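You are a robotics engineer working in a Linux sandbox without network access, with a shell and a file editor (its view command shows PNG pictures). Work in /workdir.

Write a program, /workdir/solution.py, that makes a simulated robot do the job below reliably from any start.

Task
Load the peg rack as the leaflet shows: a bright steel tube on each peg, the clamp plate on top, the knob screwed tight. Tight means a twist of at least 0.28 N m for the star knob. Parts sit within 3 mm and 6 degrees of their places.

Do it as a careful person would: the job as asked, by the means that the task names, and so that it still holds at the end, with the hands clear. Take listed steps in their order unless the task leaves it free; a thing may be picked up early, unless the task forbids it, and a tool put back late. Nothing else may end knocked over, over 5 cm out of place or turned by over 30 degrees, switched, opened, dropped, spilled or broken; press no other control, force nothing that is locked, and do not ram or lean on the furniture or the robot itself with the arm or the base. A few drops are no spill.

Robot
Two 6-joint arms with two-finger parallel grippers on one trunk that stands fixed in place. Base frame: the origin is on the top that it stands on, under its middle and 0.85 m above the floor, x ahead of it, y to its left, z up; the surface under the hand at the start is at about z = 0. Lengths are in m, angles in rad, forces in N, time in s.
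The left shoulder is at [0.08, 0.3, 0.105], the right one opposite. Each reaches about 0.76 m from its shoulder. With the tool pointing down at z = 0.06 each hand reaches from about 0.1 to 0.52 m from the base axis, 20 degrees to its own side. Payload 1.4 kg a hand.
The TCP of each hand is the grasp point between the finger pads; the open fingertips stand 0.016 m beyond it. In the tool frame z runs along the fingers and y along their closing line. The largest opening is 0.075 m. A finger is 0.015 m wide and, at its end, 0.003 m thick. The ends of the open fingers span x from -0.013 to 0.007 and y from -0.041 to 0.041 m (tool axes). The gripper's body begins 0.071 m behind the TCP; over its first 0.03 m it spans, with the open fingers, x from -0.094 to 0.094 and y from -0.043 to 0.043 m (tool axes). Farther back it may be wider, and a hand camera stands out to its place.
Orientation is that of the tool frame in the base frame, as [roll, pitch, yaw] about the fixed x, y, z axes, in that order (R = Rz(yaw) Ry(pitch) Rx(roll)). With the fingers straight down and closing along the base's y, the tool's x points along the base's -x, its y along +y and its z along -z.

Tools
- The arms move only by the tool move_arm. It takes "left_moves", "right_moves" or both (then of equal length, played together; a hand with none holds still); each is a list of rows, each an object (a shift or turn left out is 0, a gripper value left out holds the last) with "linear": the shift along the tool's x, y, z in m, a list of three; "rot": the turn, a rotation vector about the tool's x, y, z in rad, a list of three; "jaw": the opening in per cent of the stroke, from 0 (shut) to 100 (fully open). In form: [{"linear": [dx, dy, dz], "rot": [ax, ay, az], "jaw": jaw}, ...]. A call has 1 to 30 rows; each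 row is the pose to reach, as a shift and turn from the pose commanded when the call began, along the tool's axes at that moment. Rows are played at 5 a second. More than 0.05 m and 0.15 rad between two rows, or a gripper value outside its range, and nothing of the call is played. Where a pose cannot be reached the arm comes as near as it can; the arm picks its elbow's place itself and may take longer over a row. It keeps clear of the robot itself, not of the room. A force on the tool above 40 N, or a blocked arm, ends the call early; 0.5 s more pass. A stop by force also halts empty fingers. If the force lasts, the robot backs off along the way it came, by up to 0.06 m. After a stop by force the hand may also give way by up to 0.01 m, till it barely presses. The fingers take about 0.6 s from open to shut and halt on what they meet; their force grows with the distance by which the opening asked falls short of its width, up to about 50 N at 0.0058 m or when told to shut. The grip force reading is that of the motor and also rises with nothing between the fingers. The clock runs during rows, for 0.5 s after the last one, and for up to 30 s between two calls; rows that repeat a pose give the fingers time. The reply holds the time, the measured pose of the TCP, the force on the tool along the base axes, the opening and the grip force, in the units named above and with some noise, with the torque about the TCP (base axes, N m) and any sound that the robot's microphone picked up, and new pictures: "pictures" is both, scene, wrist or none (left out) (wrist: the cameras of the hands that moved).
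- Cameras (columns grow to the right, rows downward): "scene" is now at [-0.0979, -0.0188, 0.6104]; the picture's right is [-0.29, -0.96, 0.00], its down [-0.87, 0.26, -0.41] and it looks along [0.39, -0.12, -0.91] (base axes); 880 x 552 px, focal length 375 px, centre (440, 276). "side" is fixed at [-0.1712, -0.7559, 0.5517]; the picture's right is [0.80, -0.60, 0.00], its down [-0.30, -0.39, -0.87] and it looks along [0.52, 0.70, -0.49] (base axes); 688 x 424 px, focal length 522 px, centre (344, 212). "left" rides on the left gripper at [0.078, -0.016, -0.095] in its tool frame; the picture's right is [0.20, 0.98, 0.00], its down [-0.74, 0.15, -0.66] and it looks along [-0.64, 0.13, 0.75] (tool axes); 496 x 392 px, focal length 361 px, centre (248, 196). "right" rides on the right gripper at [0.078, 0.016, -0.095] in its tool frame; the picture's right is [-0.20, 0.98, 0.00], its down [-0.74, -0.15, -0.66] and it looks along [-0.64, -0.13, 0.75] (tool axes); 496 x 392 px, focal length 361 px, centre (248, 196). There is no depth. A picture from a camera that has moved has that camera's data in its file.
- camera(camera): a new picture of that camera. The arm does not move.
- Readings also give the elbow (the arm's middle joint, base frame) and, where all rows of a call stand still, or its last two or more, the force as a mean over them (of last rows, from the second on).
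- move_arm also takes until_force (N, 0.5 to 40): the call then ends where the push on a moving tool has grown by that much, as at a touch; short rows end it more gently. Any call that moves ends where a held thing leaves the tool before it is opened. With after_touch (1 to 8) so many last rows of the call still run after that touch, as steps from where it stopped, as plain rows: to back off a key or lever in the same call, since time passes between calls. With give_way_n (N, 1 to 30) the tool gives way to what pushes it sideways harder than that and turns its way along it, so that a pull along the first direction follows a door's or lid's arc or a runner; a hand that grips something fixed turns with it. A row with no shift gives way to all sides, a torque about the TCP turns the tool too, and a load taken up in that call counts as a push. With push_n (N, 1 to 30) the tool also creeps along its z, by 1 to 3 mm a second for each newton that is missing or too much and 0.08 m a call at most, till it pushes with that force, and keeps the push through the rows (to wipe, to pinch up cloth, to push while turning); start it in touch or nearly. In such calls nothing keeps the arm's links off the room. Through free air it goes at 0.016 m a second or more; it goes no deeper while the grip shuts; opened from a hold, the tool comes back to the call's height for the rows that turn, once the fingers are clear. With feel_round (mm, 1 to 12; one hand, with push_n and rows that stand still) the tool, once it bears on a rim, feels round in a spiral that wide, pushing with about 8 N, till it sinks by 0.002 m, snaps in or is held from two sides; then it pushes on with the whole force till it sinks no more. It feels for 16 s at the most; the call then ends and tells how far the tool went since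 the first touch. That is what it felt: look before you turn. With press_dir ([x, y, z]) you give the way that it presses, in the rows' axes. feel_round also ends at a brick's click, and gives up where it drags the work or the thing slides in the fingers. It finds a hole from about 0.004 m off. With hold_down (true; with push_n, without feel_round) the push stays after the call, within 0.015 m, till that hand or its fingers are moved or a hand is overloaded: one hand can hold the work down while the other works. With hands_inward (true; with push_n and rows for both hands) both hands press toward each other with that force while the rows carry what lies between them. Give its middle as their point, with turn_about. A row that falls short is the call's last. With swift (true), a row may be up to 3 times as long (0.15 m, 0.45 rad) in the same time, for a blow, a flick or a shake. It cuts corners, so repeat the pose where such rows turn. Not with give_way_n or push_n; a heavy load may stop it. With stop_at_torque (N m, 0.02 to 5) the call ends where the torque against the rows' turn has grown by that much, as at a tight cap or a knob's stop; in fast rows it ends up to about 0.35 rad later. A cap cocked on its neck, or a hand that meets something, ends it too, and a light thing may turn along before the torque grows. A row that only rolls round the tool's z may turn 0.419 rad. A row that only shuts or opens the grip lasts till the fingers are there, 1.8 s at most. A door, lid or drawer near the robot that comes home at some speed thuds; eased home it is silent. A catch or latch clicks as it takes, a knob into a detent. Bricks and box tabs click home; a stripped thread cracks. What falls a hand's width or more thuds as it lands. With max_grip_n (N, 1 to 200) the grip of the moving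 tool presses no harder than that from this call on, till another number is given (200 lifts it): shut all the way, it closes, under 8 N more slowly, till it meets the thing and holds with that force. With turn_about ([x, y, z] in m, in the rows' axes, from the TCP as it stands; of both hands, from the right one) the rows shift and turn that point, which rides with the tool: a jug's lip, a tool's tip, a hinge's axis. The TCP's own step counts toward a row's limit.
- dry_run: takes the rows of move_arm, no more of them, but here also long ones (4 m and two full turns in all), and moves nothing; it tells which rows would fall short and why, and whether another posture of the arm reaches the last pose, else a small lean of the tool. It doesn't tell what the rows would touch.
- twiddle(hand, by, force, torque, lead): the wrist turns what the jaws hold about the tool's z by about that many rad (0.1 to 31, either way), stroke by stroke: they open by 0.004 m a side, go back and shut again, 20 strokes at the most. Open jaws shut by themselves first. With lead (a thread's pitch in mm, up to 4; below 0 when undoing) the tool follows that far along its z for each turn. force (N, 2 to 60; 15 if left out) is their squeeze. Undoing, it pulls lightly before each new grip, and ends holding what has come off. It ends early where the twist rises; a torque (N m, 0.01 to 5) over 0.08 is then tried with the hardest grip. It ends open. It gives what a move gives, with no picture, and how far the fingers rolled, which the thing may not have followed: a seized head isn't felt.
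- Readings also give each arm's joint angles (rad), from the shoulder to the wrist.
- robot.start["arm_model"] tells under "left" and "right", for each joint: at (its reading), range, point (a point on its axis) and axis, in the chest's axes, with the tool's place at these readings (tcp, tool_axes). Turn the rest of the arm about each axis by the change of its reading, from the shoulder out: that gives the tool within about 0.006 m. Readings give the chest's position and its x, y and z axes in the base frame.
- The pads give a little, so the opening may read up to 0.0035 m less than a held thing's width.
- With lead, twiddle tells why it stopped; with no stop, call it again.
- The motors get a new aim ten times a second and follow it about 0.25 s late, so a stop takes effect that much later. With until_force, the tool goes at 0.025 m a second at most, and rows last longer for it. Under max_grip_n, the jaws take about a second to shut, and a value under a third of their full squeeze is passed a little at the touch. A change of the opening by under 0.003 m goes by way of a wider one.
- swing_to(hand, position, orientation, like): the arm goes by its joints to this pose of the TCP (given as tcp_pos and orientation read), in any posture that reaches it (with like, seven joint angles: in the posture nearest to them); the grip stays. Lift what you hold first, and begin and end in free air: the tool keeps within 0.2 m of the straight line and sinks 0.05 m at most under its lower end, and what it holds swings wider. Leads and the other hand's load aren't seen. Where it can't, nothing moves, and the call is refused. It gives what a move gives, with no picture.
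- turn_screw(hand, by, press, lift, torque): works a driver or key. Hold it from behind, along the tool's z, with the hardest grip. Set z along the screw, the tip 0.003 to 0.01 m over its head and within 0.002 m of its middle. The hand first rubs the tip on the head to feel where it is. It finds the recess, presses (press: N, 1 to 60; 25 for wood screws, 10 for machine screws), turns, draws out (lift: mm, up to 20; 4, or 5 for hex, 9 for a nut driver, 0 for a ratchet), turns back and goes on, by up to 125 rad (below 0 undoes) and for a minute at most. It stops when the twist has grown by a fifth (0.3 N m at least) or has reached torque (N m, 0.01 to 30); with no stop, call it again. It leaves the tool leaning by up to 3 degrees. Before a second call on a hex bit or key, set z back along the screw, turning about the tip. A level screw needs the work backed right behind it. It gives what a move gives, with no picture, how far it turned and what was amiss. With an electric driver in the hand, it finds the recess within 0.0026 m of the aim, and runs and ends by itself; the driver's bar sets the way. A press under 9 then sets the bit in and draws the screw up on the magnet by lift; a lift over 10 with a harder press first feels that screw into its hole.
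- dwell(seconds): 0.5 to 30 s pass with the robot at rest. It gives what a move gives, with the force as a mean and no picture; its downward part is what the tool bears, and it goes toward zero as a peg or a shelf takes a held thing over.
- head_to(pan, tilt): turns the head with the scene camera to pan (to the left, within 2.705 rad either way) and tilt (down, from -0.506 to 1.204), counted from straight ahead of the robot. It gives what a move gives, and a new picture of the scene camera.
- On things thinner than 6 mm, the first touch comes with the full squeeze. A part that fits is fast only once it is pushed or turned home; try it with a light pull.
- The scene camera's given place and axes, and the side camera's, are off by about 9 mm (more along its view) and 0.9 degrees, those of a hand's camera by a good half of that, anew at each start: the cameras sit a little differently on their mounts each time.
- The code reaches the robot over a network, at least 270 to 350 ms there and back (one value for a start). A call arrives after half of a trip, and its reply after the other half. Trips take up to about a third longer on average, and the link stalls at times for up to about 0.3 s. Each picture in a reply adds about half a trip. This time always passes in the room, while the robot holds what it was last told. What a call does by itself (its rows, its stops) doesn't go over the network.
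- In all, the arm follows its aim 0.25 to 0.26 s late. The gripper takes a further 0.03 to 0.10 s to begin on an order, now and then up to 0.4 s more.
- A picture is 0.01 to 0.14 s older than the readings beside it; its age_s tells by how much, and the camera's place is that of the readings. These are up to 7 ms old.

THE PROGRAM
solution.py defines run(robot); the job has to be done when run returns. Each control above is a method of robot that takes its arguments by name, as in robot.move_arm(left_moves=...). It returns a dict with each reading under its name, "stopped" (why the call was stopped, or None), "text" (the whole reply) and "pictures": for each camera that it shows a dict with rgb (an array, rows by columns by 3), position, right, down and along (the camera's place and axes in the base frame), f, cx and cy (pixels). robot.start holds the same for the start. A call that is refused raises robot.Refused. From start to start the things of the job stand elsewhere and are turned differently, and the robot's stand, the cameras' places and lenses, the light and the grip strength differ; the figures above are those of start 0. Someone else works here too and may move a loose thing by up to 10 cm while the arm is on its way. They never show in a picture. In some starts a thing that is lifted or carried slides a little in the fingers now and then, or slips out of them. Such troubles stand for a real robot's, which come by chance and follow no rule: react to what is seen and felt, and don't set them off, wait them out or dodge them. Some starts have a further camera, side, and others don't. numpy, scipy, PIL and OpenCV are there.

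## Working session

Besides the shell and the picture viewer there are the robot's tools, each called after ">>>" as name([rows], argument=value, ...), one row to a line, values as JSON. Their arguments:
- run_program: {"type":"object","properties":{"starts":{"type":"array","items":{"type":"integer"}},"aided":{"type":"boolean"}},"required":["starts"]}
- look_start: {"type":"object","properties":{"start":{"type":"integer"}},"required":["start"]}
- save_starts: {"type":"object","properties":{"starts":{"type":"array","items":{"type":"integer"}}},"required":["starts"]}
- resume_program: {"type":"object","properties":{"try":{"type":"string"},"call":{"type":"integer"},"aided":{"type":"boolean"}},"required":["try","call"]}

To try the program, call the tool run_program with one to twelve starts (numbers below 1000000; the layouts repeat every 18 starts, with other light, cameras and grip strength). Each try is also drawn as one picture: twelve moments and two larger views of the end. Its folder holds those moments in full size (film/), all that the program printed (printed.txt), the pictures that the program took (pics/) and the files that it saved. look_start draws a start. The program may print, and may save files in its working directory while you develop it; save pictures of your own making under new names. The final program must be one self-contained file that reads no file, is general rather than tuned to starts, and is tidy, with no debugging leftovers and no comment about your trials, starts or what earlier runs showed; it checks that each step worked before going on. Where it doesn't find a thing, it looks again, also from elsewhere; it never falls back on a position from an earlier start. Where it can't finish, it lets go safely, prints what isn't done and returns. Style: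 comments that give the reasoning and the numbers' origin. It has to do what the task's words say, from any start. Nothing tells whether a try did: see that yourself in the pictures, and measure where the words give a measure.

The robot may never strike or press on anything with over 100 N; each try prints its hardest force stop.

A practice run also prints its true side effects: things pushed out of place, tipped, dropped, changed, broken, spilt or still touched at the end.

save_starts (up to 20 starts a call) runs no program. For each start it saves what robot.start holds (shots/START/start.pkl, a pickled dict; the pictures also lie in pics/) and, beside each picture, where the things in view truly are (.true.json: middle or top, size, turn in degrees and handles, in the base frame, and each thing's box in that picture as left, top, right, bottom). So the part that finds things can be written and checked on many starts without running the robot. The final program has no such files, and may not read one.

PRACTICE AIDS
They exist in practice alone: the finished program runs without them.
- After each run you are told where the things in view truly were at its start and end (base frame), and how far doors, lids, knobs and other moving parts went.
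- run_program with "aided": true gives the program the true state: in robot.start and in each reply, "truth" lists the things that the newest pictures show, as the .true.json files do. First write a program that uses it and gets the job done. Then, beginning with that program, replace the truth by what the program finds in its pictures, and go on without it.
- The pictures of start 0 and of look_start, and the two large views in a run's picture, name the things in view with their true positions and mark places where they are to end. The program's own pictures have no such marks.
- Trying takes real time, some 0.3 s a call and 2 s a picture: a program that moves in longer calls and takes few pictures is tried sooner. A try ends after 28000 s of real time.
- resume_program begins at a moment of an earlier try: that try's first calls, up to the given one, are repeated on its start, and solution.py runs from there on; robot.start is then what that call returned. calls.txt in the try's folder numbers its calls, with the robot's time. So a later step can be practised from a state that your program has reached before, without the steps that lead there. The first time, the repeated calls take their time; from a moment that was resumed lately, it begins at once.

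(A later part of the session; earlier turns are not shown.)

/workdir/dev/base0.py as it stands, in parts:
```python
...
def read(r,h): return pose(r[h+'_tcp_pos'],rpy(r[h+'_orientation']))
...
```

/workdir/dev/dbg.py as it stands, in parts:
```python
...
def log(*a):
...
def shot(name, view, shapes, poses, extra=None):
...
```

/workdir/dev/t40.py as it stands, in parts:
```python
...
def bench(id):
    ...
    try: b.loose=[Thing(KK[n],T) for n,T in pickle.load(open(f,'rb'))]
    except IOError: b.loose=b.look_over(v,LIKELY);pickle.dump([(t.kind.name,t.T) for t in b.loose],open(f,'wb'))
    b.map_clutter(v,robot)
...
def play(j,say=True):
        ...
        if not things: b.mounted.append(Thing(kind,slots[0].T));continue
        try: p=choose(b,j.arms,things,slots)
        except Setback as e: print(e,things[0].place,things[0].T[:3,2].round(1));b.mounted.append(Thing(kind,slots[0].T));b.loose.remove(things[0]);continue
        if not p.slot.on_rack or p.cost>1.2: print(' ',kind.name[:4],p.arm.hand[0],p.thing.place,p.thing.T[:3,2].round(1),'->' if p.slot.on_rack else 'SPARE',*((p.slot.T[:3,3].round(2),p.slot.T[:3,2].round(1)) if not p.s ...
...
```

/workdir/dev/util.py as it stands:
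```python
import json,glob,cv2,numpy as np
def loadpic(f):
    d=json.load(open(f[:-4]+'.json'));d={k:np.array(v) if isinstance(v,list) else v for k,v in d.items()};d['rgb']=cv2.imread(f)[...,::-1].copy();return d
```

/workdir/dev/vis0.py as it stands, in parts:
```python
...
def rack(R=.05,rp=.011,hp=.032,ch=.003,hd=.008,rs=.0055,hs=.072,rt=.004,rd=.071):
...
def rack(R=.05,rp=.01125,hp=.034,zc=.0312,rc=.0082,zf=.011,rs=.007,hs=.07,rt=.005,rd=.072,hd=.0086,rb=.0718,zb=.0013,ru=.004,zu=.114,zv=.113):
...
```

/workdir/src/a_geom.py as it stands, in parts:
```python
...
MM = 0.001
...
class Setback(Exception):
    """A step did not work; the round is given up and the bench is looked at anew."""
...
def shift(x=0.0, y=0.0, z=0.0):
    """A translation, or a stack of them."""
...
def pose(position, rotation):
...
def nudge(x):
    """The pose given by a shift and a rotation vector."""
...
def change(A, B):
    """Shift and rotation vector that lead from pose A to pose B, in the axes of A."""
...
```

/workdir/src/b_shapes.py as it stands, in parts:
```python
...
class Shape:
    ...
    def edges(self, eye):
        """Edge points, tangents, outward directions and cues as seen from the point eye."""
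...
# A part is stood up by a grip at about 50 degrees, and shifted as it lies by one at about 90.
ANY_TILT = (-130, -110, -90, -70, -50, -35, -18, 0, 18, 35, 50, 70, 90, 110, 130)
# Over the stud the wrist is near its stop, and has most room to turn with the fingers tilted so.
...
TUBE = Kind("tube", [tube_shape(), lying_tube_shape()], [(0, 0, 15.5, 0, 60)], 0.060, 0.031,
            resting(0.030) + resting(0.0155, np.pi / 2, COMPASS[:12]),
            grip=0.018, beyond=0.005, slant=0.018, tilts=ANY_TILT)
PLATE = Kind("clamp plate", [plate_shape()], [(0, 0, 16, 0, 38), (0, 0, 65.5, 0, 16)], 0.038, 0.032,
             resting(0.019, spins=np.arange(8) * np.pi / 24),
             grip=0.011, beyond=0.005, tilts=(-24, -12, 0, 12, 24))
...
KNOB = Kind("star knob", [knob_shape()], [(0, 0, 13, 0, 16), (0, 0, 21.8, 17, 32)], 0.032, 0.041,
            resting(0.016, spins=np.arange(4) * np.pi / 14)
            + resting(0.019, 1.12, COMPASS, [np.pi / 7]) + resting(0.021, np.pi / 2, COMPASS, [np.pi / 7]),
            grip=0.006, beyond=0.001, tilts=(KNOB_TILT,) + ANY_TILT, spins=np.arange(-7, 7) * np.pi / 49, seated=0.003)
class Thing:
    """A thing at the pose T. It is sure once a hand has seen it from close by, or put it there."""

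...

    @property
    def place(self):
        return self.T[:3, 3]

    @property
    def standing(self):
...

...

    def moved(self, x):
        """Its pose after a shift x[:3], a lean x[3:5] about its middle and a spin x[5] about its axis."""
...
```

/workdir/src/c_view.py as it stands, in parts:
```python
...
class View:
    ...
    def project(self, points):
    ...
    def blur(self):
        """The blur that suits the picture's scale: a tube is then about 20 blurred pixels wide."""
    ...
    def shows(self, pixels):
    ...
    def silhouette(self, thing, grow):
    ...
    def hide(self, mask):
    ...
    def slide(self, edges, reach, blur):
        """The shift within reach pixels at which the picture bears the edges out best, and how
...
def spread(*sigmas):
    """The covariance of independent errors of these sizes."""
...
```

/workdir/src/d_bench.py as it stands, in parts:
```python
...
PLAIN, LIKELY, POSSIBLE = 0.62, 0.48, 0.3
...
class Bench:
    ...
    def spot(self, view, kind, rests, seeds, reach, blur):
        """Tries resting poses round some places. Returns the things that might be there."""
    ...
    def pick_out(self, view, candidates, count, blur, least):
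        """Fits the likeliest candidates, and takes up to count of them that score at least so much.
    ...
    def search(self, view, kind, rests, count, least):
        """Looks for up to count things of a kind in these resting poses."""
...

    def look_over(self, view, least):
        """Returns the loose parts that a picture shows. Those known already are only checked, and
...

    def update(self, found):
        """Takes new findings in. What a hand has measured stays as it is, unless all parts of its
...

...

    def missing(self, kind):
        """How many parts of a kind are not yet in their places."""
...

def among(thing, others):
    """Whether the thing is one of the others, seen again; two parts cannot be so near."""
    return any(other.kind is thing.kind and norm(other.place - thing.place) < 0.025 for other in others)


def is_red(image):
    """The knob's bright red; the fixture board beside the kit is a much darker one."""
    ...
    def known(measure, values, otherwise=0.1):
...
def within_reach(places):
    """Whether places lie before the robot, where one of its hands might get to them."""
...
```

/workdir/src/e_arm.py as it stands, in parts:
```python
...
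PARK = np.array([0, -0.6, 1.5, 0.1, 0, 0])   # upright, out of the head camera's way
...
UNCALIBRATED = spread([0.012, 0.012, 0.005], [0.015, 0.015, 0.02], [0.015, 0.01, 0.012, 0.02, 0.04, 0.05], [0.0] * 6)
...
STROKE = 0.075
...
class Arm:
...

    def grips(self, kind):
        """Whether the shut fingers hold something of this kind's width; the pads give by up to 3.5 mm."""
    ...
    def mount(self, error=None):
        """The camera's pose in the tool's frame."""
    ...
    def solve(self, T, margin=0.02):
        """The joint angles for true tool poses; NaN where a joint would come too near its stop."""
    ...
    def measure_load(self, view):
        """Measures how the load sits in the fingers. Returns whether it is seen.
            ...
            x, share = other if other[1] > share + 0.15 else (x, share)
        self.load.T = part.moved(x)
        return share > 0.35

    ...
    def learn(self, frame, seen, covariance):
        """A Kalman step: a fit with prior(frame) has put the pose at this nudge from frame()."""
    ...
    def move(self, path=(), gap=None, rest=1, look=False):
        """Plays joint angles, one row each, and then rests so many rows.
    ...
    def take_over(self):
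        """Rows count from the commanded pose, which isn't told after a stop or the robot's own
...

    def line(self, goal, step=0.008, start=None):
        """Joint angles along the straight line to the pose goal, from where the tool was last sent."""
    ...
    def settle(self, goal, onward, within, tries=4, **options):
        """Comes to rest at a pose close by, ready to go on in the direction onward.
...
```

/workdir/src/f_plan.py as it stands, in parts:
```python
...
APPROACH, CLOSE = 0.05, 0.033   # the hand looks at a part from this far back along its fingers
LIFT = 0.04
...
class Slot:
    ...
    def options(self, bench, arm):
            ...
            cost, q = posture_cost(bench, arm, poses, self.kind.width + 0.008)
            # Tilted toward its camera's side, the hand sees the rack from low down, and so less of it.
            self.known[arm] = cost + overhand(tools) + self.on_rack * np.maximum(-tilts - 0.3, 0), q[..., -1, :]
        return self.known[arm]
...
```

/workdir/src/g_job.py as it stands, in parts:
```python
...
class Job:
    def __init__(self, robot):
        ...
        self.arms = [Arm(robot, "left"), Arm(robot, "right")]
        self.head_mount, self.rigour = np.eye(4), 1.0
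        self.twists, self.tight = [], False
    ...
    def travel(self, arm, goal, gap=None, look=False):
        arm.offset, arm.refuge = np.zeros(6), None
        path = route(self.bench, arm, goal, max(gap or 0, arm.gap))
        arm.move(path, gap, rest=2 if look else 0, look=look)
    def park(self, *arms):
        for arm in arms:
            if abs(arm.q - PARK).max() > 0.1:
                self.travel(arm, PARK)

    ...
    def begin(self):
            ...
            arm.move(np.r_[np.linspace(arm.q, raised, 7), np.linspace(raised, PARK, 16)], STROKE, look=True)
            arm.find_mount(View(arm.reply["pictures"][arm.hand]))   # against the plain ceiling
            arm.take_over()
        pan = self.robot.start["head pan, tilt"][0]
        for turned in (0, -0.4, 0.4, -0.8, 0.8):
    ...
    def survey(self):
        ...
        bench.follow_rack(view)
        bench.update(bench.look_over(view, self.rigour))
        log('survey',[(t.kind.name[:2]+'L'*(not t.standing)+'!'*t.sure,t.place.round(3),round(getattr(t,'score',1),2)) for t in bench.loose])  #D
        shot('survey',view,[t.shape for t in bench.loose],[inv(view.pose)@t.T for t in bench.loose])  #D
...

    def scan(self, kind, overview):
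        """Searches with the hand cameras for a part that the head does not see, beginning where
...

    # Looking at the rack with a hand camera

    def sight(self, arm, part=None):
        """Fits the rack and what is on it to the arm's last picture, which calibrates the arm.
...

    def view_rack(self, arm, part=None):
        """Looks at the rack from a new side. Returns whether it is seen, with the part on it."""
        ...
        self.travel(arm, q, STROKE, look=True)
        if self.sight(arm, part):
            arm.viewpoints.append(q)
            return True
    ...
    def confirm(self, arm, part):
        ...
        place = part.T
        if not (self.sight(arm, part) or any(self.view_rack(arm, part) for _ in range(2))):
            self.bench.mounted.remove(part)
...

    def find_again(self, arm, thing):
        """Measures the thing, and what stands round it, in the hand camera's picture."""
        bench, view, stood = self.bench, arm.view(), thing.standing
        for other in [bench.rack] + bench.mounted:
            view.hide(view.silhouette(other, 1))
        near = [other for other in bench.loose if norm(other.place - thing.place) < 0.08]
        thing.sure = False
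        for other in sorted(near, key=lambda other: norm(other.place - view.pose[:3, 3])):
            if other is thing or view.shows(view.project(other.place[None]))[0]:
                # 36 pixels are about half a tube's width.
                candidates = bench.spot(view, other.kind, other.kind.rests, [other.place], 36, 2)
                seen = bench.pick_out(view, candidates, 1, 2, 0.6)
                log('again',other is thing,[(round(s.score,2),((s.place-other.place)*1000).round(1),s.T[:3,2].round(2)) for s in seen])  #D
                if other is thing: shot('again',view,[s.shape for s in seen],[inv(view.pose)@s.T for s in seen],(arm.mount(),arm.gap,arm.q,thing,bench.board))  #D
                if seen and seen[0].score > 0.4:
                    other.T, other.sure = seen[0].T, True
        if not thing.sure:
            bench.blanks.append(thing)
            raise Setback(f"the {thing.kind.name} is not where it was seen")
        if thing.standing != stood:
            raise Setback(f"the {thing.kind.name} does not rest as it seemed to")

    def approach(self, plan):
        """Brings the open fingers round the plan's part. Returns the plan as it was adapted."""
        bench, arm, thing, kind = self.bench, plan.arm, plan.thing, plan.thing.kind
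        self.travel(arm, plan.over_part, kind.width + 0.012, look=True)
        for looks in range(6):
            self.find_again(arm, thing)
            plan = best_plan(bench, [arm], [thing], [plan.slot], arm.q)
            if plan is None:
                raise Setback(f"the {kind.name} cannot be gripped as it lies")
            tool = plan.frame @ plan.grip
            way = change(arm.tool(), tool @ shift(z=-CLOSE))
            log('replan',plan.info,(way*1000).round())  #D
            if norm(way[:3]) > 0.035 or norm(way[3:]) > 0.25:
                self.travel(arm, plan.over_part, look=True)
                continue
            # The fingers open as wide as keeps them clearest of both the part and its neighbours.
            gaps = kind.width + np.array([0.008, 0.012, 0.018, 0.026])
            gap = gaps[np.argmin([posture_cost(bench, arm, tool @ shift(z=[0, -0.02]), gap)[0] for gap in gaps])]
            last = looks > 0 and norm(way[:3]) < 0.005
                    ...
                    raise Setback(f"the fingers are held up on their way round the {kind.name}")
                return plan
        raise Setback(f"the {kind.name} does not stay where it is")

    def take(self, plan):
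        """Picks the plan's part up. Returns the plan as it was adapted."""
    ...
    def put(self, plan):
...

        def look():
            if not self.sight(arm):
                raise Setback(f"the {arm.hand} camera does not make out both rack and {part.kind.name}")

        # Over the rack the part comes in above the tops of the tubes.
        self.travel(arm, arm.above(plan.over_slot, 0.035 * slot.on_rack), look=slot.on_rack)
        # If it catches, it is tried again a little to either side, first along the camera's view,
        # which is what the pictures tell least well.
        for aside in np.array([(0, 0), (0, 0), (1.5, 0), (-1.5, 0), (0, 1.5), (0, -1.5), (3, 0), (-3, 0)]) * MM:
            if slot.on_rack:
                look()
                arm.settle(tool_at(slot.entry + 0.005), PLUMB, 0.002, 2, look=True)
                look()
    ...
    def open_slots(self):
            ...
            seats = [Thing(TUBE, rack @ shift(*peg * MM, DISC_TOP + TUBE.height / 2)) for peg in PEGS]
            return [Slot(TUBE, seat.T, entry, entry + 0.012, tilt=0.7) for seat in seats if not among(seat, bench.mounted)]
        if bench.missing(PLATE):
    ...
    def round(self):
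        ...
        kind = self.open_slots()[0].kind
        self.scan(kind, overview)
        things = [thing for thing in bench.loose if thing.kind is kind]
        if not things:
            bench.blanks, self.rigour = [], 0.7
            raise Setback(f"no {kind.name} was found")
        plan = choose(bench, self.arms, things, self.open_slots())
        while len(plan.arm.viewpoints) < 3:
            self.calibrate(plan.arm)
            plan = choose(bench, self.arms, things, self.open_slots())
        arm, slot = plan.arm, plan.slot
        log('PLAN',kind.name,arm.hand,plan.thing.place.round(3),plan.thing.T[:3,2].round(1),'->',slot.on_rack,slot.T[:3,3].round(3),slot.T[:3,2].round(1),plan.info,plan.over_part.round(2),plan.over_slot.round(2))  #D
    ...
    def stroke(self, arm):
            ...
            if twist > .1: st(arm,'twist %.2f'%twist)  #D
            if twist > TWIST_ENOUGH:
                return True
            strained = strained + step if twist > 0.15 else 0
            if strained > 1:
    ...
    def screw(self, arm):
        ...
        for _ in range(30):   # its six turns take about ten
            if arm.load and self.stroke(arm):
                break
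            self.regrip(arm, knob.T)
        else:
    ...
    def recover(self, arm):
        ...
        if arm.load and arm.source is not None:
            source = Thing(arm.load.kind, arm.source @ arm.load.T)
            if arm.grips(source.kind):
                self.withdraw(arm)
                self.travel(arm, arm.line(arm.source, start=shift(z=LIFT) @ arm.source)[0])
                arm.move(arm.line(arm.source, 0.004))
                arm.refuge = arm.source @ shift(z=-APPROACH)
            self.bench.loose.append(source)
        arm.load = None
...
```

```bash
cd /workdir; cp -r src src_bak_c3; python3 - <<'E'
import re
def sub(f,a,b,n=1):
    s=open(f).read(); assert s.count(a)==n,(f,a,s.count(a)); open(f,'w').write(s.replace(a,b))
g='src/g_job.py'
sub(g,"self.head_mount, self.rigour = np.eye(4), 1.0","self.head_mount = np.eye(4)")
sub(g,"""        arm.offset, arm.refuge = np.zeros(6), None
        path""","""        if arm.parked:   # a stop of the other arm has also reset this one's commanded pose
            arm.take_over()
        arm.offset, arm.refuge = np.zeros(6), None
        path""")
sub(g,"""            if abs(arm.q - PARK).max() > 0.1:
                self.travel""","""            if not arm.parked:
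                self.travel""")
sub(g,"""                if abs(arm.q - PARK).max() > 0.1:
""","""                if not arm.parked:
""")
sub(g,"""against the plain ceiling
            arm.take_over()
""","""against the plain ceiling
""")
sub(g,"bench.look_over(view, self.rigour))\n        log('survey'","bench.look_over(view))\n        log('survey'")
s=open(g).read()
a=s.index("    def scan(self"); b=s.index("    # Looking at the rack with a hand camera")
s=s[:a]+'''    def look_down(self, place):
        """Takes a picture of a place with a hand camera, from high up. Returns its arm, if any can."""
        for arm in sorted(self.arms, key=lambda arm: (len(arm.viewpoints) < 3) * 0.1 + norm(arm.foot[:3, 3] - place)):
            if viewpoint(self.bench, arm, place) is not None:
                self.calibrate(arm)
                q = viewpoint(self.bench, arm, place)
                if q is not None:
                    self.travel(arm, q, STROKE, look=True)
                    return arm

    def scan(self, kind, overview):
        """Searches with the hand cameras for a part that the head does not see, beginning where
        the head's view is blocked."""
        bench = self.bench
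        places = np.mgrid[0.1:0.47:0.04, -0.46:0.47:0.04, 0:1].reshape(3, -1).T + [0, bench.rack.place[Y], 0.02]
        places = places[within_reach(places) & (clearances(bench, places[:, None], np.zeros(1)).min(1) > 0)]
        places = places[np.argsort(overview.shows(overview.project(places)), kind="stable")]
        while len(places) and not bench.parts(kind):
            arm, places = self.look_down(places[0]), places[1:]
            if arm:
                view = arm.view()
                near = norm(places - view.pose[:3, 3], axis=1) < 0.4
                places = places[~(near & view.shows(view.project(places)))]
                found = [thing for thing in bench.look_over(view) if thing.kind is kind]
                log('scan',arm.hand,len(places),[(t.place.round(3),round(t.score,2)) for t in found])  #D
                shot('scan',view,[t.shape for t in found],[inv(view.pose)@t.T for t in found])  #D
                bench.loose += [Thing(kind, thing.T, sure=True) for thing in found]

    def find(self, kind, overview):
        """Returns the parts of a kind that are known well enough to go for them.

        From the head a shadow may pass for a lying tube, and it is hard to tell how the knob rests.
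        So those are first looked at from above, as is anything faint if there is nothing better.
        """
        bench = self.bench
        ready = [thing for thing in bench.parts(kind) if thing.sure or (thing.standing and kind is not KNOB)]
        if ready:
            return ready
        for faint in (False, True):
            if faint and not bench.parts(kind):
                bench.loose += bench.find(overview, kind, 2, POSSIBLE)
            for thing in bench.parts(kind):
                arm = not thing.sure and self.look_down(thing.place)
                if arm and not self.find_again(arm, thing):
                    bench.loose.remove(thing)
        self.scan(kind, overview)
        return bench.parts(kind)

'''+s[b:]

a=s.index("    def sight(self"); b=s.index("    def view_rack(")
s=s[:a]+'''    def sight(self, arm, view, part=None):
        """Fits the rack and what is on it to a hand camera's picture, which calibrates the arm.

        It also measures how high the given mounted part sits. Returns whether all that is seen,
        or None if too little of the rack is in view to tell.
        """
        things = [thing for thing in [self.bench.rack] + self.bench.mounted if thing is not part]
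        shapes = [thing.kind.shapes[0] for thing in things + [part or arm.load] if thing]
        prior = spread([1] * 6, 0.0005, 0.0005, 0.004, 0.01, 0.01, 0.3)

        def poses(x):
            back = inv(view.pose @ nudge(x))
            extra = [back @ part.moved(x[6:])] if part else [inv(arm.mount()) @ arm.load.T] if arm.load else []
            return [back @ thing.T for thing in things] + extra

        def fit(search):
            start = np.zeros(12)
            if search:
                slid, _ = view.slide(view.edges(shapes[:len(things)], poses(start)), 75, 3)
                start[3:5] = slid[1] / view.focal, -slid[0] / view.focal
            if part:
                guesses = [np.r_[start[:8], z, 0, 0, spin] for z, spin in product(np.arange(-4, 13, 2) * MM, part.kind.spins)]
                start = max(guesses, key=lambda x: view.slide(view.edges(shapes[-1:], poses(x)[-1:]), 2, 2)[1] - 3 * abs(x[8]))
            prior[:6, :6] = arm.prior(arm.camera)
            x, covariance, borne, seen = view.fit(shapes, poses, prior, start, (8, 6, 4, 3, 2, 1.5, 1, 1))
            log('sight',arm.hand,'x',(x[:12 if part else 6]*1000).round(1),'n',borne.astype(int),(borne/np.maximum(seen,1)).round(2))  #D
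            P=part or arm.load; shot('sight',view,shapes,poses(x),(arm.mount(),arm.gap,arm.q,things,P and P.kind.name,P and (P.T if part else arm.grasp.T),not part))  #D
            rack_share = borne[:len(things)].sum() / max(seen[:len(things)].sum(), 60)
            return x, covariance, rack_share, borne[-1] / max(seen[-1], 10)

        if np.sum(view.edges(shapes, poses(np.zeros(12))).body < len(things)) < 60:
            return None
        x, covariance, rack_share, part_share = fit(search=len(arm.viewpoints) < 3)
        if rack_share < 0.55:   # the rack may have been pushed
            arm.doubt = arm.doubt + UNCALIBRATED / 4
            x, covariance, rack_share, part_share = fit(search=True)
        if rack_share < 0.5:
            return False
        arm.learn(arm.camera, x[:6], covariance[:6, :6])
        if part and part_share > 0.45:
            part.T = part.moved(x[6:])
        return not part or bool(part_share > 0.45)

'''+s[b:]
s=s.replace("        if self.sight(arm, part):\n","        if self.sight(arm, arm.view(), part):\n")
s=s.replace("if not (self.sight(arm, part) or","if not (self.sight(arm, arm.view(), part) or")
s=s.replace("""        if not self.sight(arm):
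            raise Setback(f"the {arm.hand} camera does not make out the rack")
        arm.refuge""","""        if self.sight(arm, arm.view()) is False:
            raise Setback(f"the {arm.hand} camera does not make out the rack")
        arm.refuge""")

a=s.index("    def find_again("); b=s.index("    def take(self")
s=s[:a]+'''    def find_again(self, arm, thing):
        """Measures the thing, and what stands round it, in the hand camera's picture. Returns
        whether it is there."""
        bench, view = self.bench, arm.view()
        for other in [bench.rack] + bench.mounted:
            view.hide(view.silhouette(other, 1))
        near = [other for other in bench.loose if norm(other.place - thing.place) < 0.08]
        thing.sure = False
        for other in sorted(near, key=lambda other: norm(other.place - view.pose[:3, 3])):
            if other is thing or view.shows(view.project(other.place[None]))[0]:
                # 36 pixels are about half a tube's width.
                candidates = bench.spot(view, other.kind, other.kind.rests, [other.place], 36, 2)
                least = POSSIBLE if other is thing and not thing.standing else LIKELY
                seen = bench.pick_out(view, candidates + [Thing(other.kind, other.T.copy())], 1, 2, least)
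                log('again',other is thing,[(round(s.score,2),((s.place-other.place)*1000).round(1),s.T[:3,2].round(2)) for s in seen])  #D
                if other is thing: shot('again',view,[s.shape for s in seen],[inv(view.pose)@s.T for s in seen],(arm.mount(),arm.gap,arm.q,thing,bench.board))  #D
                if seen:
                    other.T, other.sure = seen[0].T, True
        if not thing.sure:
            bench.blanks.append(thing)
        return thing.sure

    def approach(self, plan):
        """Brings the open fingers round the plan's part. Returns the plan as it was adapted."""
        bench, arm, thing, kind, stood = self.bench, plan.arm, plan.thing, plan.thing.kind, plan.thing.standing
        self.travel(arm, plan.over_part, kind.width + 0.012, look=True)
        for looks in range(6):
            if not self.find_again(arm, thing) or thing.standing != stood:
                raise Setback(f"the {kind.name} is not as it was seen")
            plan = best_plan(bench, [arm], [thing], [plan.slot], arm.q)
            if plan is None:
                raise Setback(f"the {kind.name} cannot be gripped as it lies")
            tool = plan.frame @ plan.grip
            way = change(arm.tool(), tool @ shift(z=-CLOSE))
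            log('replan',plan.info,(way*1000).round())  #D
            if norm(way[:3]) > 0.035 or norm(way[3:]) > 0.25:
                self.travel(arm, plan.over_part, look=True)
                continue
            # The fingers open as wide as keeps them clearest of both the part and its neighbours.
            gaps = kind.width + np.array([0.008, 0.012, 0.018, 0.026])
            gap = gaps[np.argmin([posture_cost(bench, arm, tool @ shift(z=[0, -0.02]), gap)[0] for gap in gaps])]
            # Two looks are to agree. A lying tube's ends are faint, so in the end less has to do.
            last = looks > 0 and norm(way[:3]) < (0.005 if looks < 3 else 0.012)
            arm.settle(tool @ shift(z=-CLOSE), tool[:3, Z], 0.0012, 3, gap=gap, look=not last)
            if last:
                arm.refuge = tool @ shift(z=-APPROACH)
                arm.move(arm.line(tool, 0.006))
                log('at',gap,(change(tool,arm.tool())*1000).round(1))  #D
                if norm(change(tool, arm.tool())[:3]) > 0.007:
                    raise Setback(f"the fingers are held up on their way round the {kind.name}")
                return plan
        raise Setback(f"the {kind.name} does not stay where it is")

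'''+s[b:]
open(g,'w').write(s)

sub(g,'''        def look():
            if not self.sight(arm):
                raise Setback(f"the {arm.hand} camera does not make out both rack and {part.kind.name}")
''','''        def look():
            view = arm.view()
            if not arm.grips(part.kind):
                raise Setback(f"the {part.kind.name} slipped out")
            seen = arm.measure_load(view)
            if not seen or not slot.on_rack: shot('load',view,arm.load.kind.shapes[:1],[inv(arm.mount())@arm.load.T])  #D
            if slot.on_rack and (not seen or self.sight(arm, view) is False):
                raise Setback(f"the {arm.hand} camera does not make out both rack and {part.kind.name}")
''')
sub(g,"0.035 * slot.on_rack), look=slot.on_rack)","0.035 * slot.on_rack), look=True)")
sub(g,"""            if slot.on_rack:
                look()
                arm.settle""","""            look()
            if slot.on_rack:
                arm.settle""")
sub(g,"""        self.scan(kind, overview)
        things = [thing for thing in bench.loose if thing.kind is kind]
        if not things:
            bench.blanks, self.rigour = [], 0.7
            raise Setback(f"no {kind.name} was found")
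        plan = choose(bench, self.arms, things, self.open_slots())
        while len(plan.arm.viewpoints) < 3:
            self.calibrate(plan.arm)
            plan = choose(bench, self.arms, things, self.open_slots())
""","""        things = self.find(kind, overview)
        if not things:
            bench.blanks = []
            raise Setback(f"no {kind.name} was found")
        plan = choose(bench, self.arms, things, self.open_slots())
        while plan and len(plan.arm.viewpoints) < 3:
            self.calibrate(plan.arm)
            plan = choose(bench, self.arms, things, self.open_slots())
        if plan is None:   # perhaps it was seen wrongly, so it is sought anew
            bench.blanks += things
            bench.loose = [thing for thing in bench.loose if thing not in things]
            raise Setback(f"no hand can bring the {kind.name} to the rack")
""")
sub(g,"entry + 0.012, tilt=0.7)","entry + 0.012, tilt=0.35)")
sub(g,'''            if twist > TWIST_ENOUGH:
                return True
''','''            if twist > TWIST_ENOUGH:
                return True
''')
sub(g,'''            if arm.load and self.stroke(arm):
                break
''','''            tight = arm.load and self.stroke(arm)
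            arm.unwind()
            if tight:
                break
''')
sub(g,'''                self.travel(arm, arm.line(arm.source, start=shift(z=LIFT) @ arm.source)[0])
                arm.move(arm.line(arm.source, 0.004))
                arm.refuge = arm.source @ shift(z=-APPROACH)
''','''                tool = source.T @ inv(arm.load.T)   # the part may have slid in the fingers
                if np.isnan(arm.solve(shift(z=[0, LIFT]) @ tool)).any():
                    tool = arm.source
                self.travel(arm, arm.line(tool, start=shift(z=LIFT) @ tool)[0])
                arm.move(arm.line(tool, 0.004))
                arm.refuge = tool @ shift(z=-APPROACH)
''')
sub(g,"source = Thing(arm.load.kind, arm.source @ arm.load.T)","source = Thing(arm.load.kind, arm.source @ arm.grasp.T)")

e='src/e_arm.py'
sub(e,'''    def grips(self, kind):''','''    @property
    def parked(self):
        return abs(self.q - PARK).max() < 0.1

    def grips(self, kind):''')
sub(e,'''        self.load.T = part.moved(x)
        return share > 0.35''','''        if share > 0.35:
            self.load.T = part.moved(x)
        return share > 0.35''')
sub(e,'''    def line(self''','''    def unwind(self):
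        """Takes the strain off the last joint. With over 0.05 rad of it, the robot counts even a
        row that only opens the fingers as out of reach."""
        if abs(self.command - self.q)[5] > 0.03:
            self.move([np.r_[self.aim[:5], self.q[5] - self.offset[5]]])

    def line(self''')

f='src/f_plan.py'
sub(f,'''    if plan is None:
        raise Setback(f"no hand can bring the {things[0].kind.name} to the rack")
    return plan
''','''    return plan
''')
sub(f,'''            # Tilted toward its camera's side, the hand sees the rack from low down, and so less of it.
            self.known[arm] = cost + overhand(tools) + self.on_rack * np.maximum(-tilts - 0.3, 0), q[..., -1, :]''',
'''            # Tilted one way, the camera sees less of the rack; the other way it looks along the part,
            # and cannot tell how that leans.
            blind = self.on_rack * np.maximum(3 * tilts, -1.5 * tilts)
            self.known[arm] = cost + overhand(tools) + blind, q[..., -1, :]''')

b='src/b_shapes.py'
sub(b,"ANY_TILT = (-130, -110, -90, -70, -50, -35, -18, 0, 18, 35, 50, 70, 90, 110, 130)","ANY_TILT = (0,) + tuple(way * tilt for tilt in (9, 18, 30, 40, 50, 59, 70, 90, 110, 130) for way in (-1, 1))")
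sub(b,"slant=0.018, tilts=ANY_TILT)","slant=0.018, tilts=ANY_TILT, seated=0.013)")

d='src/d_bench.py'
s=open(d).read()
a=s.index("    def look_over("); b_=s.index("    def update(")
s=s[:a]+'''    def find(self, view, kind, count, least):
        """Looks for up to count things of a kind; standing tubes are far easier to tell, so go first."""
        found = []
        for rests in (kind.rests[:1], kind.rests[1:]) if kind is TUBE else [kind.rests]:
            if len(found) < count:
                found += self.search(view, kind, rests, count - len(found), least)
        return found

    def look_over(self, view):
        """Returns the loose parts that a picture shows. Those known already are only checked."""
        for thing in [self.rack] + self.mounted:
            view.hide(view.silhouette(thing, 1))
        found = []
        for thing in self.loose:
            found += self.pick_out(view, [Thing(thing.kind, thing.T.copy())], 1, view.blur(), PLAIN)
        for kind in KNOB, PLATE, TUBE:
            found += self.find(view, kind, self.missing(kind) - sum(thing.kind is kind for thing in found), LIKELY)
        return found

'''+s[b_:]
s=s.replace('''    def missing(self, kind):''','''    def parts(self, kind):
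        return [thing for thing in self.loose if thing.kind is kind]

    def missing(self, kind):''').replace("\n\n\n\n\ndef among","\n\n\ndef among")
open(d,'w').write(s)
E
sed -i 's/b.look_over(v,LIKELY)/b.look_over(v)/; s/try: p=choose(b,j.arms,things,slots)/p=choose(b,j.arms,things,slots)/; s/        except Setback as e: print(e,/        if p is None: print("NO PLAN",/' dev/t40.py; grep -n "look_over" dev/t*.py | cut -c1-120; dev/build.sh False; cat dev/t24.py | head -30
```

```text
dev/t2.py:30:    F=b.look_over(v);last=v.free
dev/t36.py:5:cProfile.run('b.update(b.look_over(v,LIKELY))','/tmp/p');pstats.Stats('/tmp/p').sort_stats('cumtime').print
dev/t36.py:6:b,v2=b,setup(h)[1];t=time.time();b.update(b.look_over(v2,LIKELY));print(time.time()-t,len(b.loose))
dev/t40.py:8:    except IOError: b.loose=b.look_over(v);pickle.dump([(t.kind.name,t.T) for t in b.loose],open(f,'wb'))
dev/t9.py:9:    b.loose=b.look_over(v);t2=time.time();b.map_clutter(v,robot);print('times',np.diff([t,t1,t2,time.time()]
2006 solution.py
from t22 import *
KK={k.name:k for k in (TUBE,PLATE,KNOB)}
def prep(h):
    b,v=setup(h)
    F=[Thing(KK[n],T) for n,T,s in h['found'] if n!='tube' or s>.47]
    for th in [b.rack]+b.mounted+F: v.hide(v.silhouette(th,1))
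    return b,v,F
if __name__=='__main__':
  D=pickle.load(open('heads.pkl','rb'));part=int(sys.argv[1]);out=[]
  for k,h in list(enumerate(D))[part::2]:
    b,v,F=prep(h);blur=1;reach=10
    rows,columns=v.free.shape
    seeds=np.mgrid[reach:columns:2*reach,reach:rows:2*reach].reshape(2,-1).T.astype(float)
    edgy=abs(v.field(ANY,blur)[MARGIN:-MARGIN,MARGIN:-MARGIN])>.5;bright=v.image.min(2)>.7*TABLE_LEVEL
    busy=cv2.blur((edgy&bright).astype(np.float32),(2*reach+9*blur,)*2);seeds=v.ground(seeds[v.lookup(busy,seeds)>.03],.02)
    away=abs(seeds-b.rack.place);seeds=seeds[within_reach(seeds)&(away[:,0]<.3)&(away[:,1]<.55)]
    C=b.spot(v,TUBE,TUBE.rests[1:],seeds,reach,blur);places=[];T=[]
    for th in C:
        if sum(norm(th.place-p)<.025 for p in places)<3 and len(places)<50:
            places.append(th.place.copy());b.refine(v,th,np.array([2,1.5,1,.7]));T.append(th.T)
    out.append((k,T))
  pickle.dump(out,open(f'/tmp/cand{part}.pkl','wb'))
```

```bash
cd /workdir/dev; export OMP_NUM_THREADS=1 OPENBLAS_NUM_THREADS=1; (python3 t40.py 024_29/147 024_32/119 024_27/107 024_19/284 024_27/6 > /tmp/a.txt 2>&1 &  python3 t40.py 024_28/156 024_25/211 024_22/6 024_21/6 024_29/6 > /tmp/b.txt 2>&1; wait); cat /tmp/a.txt /tmp/b.txt | cut -c1-170; cat mock.py | head -60
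```

```text
== 024_29/147
  tube l [0.168 0.303 0.015] [-0.7  0.7 -0. ] SPARE [0.28 0.11 0.04] [0. 0. 1.] (5.35, 2.9, 0.26, -59) 5.5
== 024_32/119
  tube l [0.259 0.447 0.014] [ 0.  1. -0.] SPARE [0.22 0.22 0.04] [0. 0. 1.] (3.12, 1.05, 0.46, -59) 3.0
  clam r [ 0.27  -0.233  0.029] [ 0.1 -0.1  1. ] -> (1.27, 0.67, 0.47, -12) 0.1
== 024_27/107
  tube r [ 0.34  -0.07   0.015] [-0.1  1.  -0. ] SPARE [ 0.24 -0.25  0.04] [0. 0. 1.] (2.97, 1.13, 0.26, -59) 3.5
  star r [ 0.3   -0.772  0.021] [ 0.1 -1.   0. ] SPARE [ 0.24 -0.57  0.03] [0.9 0.  0.4] (6.07, 1.41, 0.44, -110) 11.5
  star r [ 0.244 -0.568  0.031] [0.9 0.  0.4] SPARE [ 0.24 -0.57  0.03] [0. 0. 1.] (2.94, 0.73, 0.25, -50) 3.9
== 024_19/284
  star r [ 0.148 -0.393  0.019] [-0.3  0.8  0.4] SPARE [0.24 0.01 0.03] [-0.9 -0.5  0. ] (7.33, 2.66, 0.45, 90) 13.5
  star l [0.24  0.012 0.033] [-0.9 -0.5  0. ] SPARE [0.32 0.01 0.03] [0. 0. 1.] (2.98, 0.77, 0.25, -50) 6.0
== 024_27/6
  tube r [ 0.34  -0.07   0.015] [-0.1  1.  -0. ] SPARE [ 0.24 -0.25  0.04] [0. 0. 1.] (3.58, 1.13, 0.26, -59) 2.5
  star r [ 0.3   -0.772  0.021] [ 0.1 -1.   0. ] SPARE [ 0.24 -0.57  0.03] [0.9 0.  0.4] (6.05, 1.39, 0.44, -110) 7.9
  star r [ 0.244 -0.568  0.031] [0.9 0.  0.4] SPARE [ 0.24 -0.57  0.03] [0. 0. 1.] (2.94, 0.73, 0.25, -50) 3.5
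== 024_28/156
  tube r [ 0.409 -0.315  0.016] [ 1.  0. -0.] SPARE [ 0.28 -0.27  0.03] [0. 1. 0.] (5.67, 1.17, 0.39, -90) 5.4
  tube r [ 0.277 -0.266  0.028] [0. 1. 0.] SPARE [ 0.24 -0.25  0.04] [0. 0. 1.] (2.85, 0.89, 0.26, -59) 3.5
  star r [ 0.302 -0.771  0.016] [0. 0. 1.] SPARE [ 0.24 -0.57  0.03] [0. 0. 1.] (2.93, 0.72, 0.29, 18) 3.5
== 024_25/211
  tube l [0.105 0.155 0.015] [1.  0.2 0. ] SPARE [0.22 0.18 0.03] [0.9 0.5 0. ] (5.2, 0.66, 0.39, -90) 6.5
  tube l [0.217 0.183 0.028] [0.9 0.5 0. ] SPARE [0.22 0.16 0.04] [0. 0. 1.] (2.96, 0.89, 0.26, -59) 5.1
  star r [ 0.174 -0.33   0.016] [-0.  0.  1.] -> (2.73, 2.21, 0.39, -5) 0.3
== 024_22/6
  tube r [ 0.4   -0.059  0.029] [0. 0. 1.] -> (1.41, 0.78, 0.52, -9) 0.6
  tube l [0.149 0.052 0.016] [1.  0.1 0. ] SPARE [ 0.28 -0.22  0.04] [0. 0. 1.] (3.53, 1.03, 0.26, -59) 4.1
  star r [ 0.171 -0.392  0.019] [0.7 0.6 0.4] SPARE [0.24 0.06 0.03] [0. 0. 1.] (2.91, 0.66, 0.25, -50) 3.7
== 024_21/6
  tube l [0.124 0.187 0.016] [ 1. -0.  0.] SPARE [0.26 0.11 0.04] [0. 0. 1.] (3.25, 1.18, 0.26, -59) 7.5
  tube l [0.18  0.33  0.015] [-0.3  1.   0. ] SPARE [0.26 0.11 0.04] [0. 0. 1.] (3.53, 1.19, 0.26, -59) 4.1
  star r [ 0.168 -0.358  0.016] [0. 0. 1.] -> (1.72, 1.37, 0.22, 0) 0.3
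== 024_29/6
  tube l [0.144 0.215 0.03 ] [ 0. -0.  1.] -> (1.25, 1.04, 0.12, 0) 0.5
  tube l [0.298 0.332 0.015] [-0.1  1.   0. ] SPARE [0.28 0.11 0.04] [0. 0. 1.] (3.08, 0.94, 0.26, -59) 7.3
  tube l [0.168 0.303 0.015] [-0.7  0.7 -0. ] SPARE [0.28 0.11 0.04] [0. 0. 1.] (5.34, 2.88, 0.26, -59) 4.3
import sys,json,time,glob,pickle,os
sys.path.insert(0,'/workdir/dev');os.chdir('/tmp')
from util import loadpic
from mont import mont
exec(open('/workdir/solution.py').read())
log=lambda *a:print(*a)
RK=[(.275,-.03),(.275,-.13),(.225,-.13),(.275,-.03),(.275,-.08),(.275,-.03),(.275,.17),(.225,.02),(.275,-.03),(.275,-.43),(.275,-.43),(.275,-.03),(.275,-.13),(.275,-.13),(.225,.07),(.275,-.08),(.275,-.03),(.275,-.03)]
class R: pass
def mockjob(s,pic):
    r=R();r.start=pickle.load(open(f'/workdir/shots/{s}/start.pkl','rb'));j=Job(r);v=View(loadpic(pic));N=j.bench.find_kit(v);v.pose=v.pose@N
    _S['truth']=json.load(open(f'/workdir/shots/{s}/pics/000_scene.true.json'))['things'];j.bench.loose=from_truth(j)
    t=time.time();j.bench.map_clutter(v);print('clutter',time.time()-t)
    for a in j.arms:a.q=PARK.copy()
    return j,v
if __name__=='__main__':
    j,v=mockjob(7,'/workdir/runs/005_start7/pics/007_scene.png');b=j.bench
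    H=b.taken.sum(2)*CELL;cv2.imwrite('/workdir/v/a.png',cv2.resize(cv2.applyColorMap((H[::-1,::-1]*900).clip(0,255).astype(np.uint8),cv2.COLORMAP_JET),None,fx=4,fy=4,interpolation=0))
    for a in j.arms:
        for roll in (0,1.3,-1.3):
            q=j.viewpoint(a,b.rack.place+[0,0,.03],roll,.22);print(a.hand,q,a.tool(q)[:3,3]);t=time.time();p=route(b,a,q,STROKE);print(len(p),time.time()-t);a.q=q
    for k in range(8):
        t=time.time();kind,slots=j.open_slots();things=[x for x in b.loose if x.kind is kind];p=best_plan(b,j.arms,things,list(slots.values()))
        if p is None or p.cost>3: print('relay; direct',p and p.info);p=j.relay(things,list(slots.values()))
        print(kind.name,p.arm.hand,p.thing.place,p.thing.T[2,2].round(1),p.slot.T[:3,3],p.info,p.over_part,p.over_slot,round(time.time()-t,1))
        b.loose.remove(p.thing);p.arm.q=p.over_part;route(b,p.arm,p.over_slot,kind.width,load_balls(kind,inv(p.grip)))
        key=next((k for k,s in slots.items() if s is p.slot),None)
        if key is None: b.loose.append(Thing(kind,p.slot.T));continue
        b.mounted.append(Thing(kind,p.slot.T))
        if kind is TUBE:j.filled.add(key)
        else:j.plate_on=True
```

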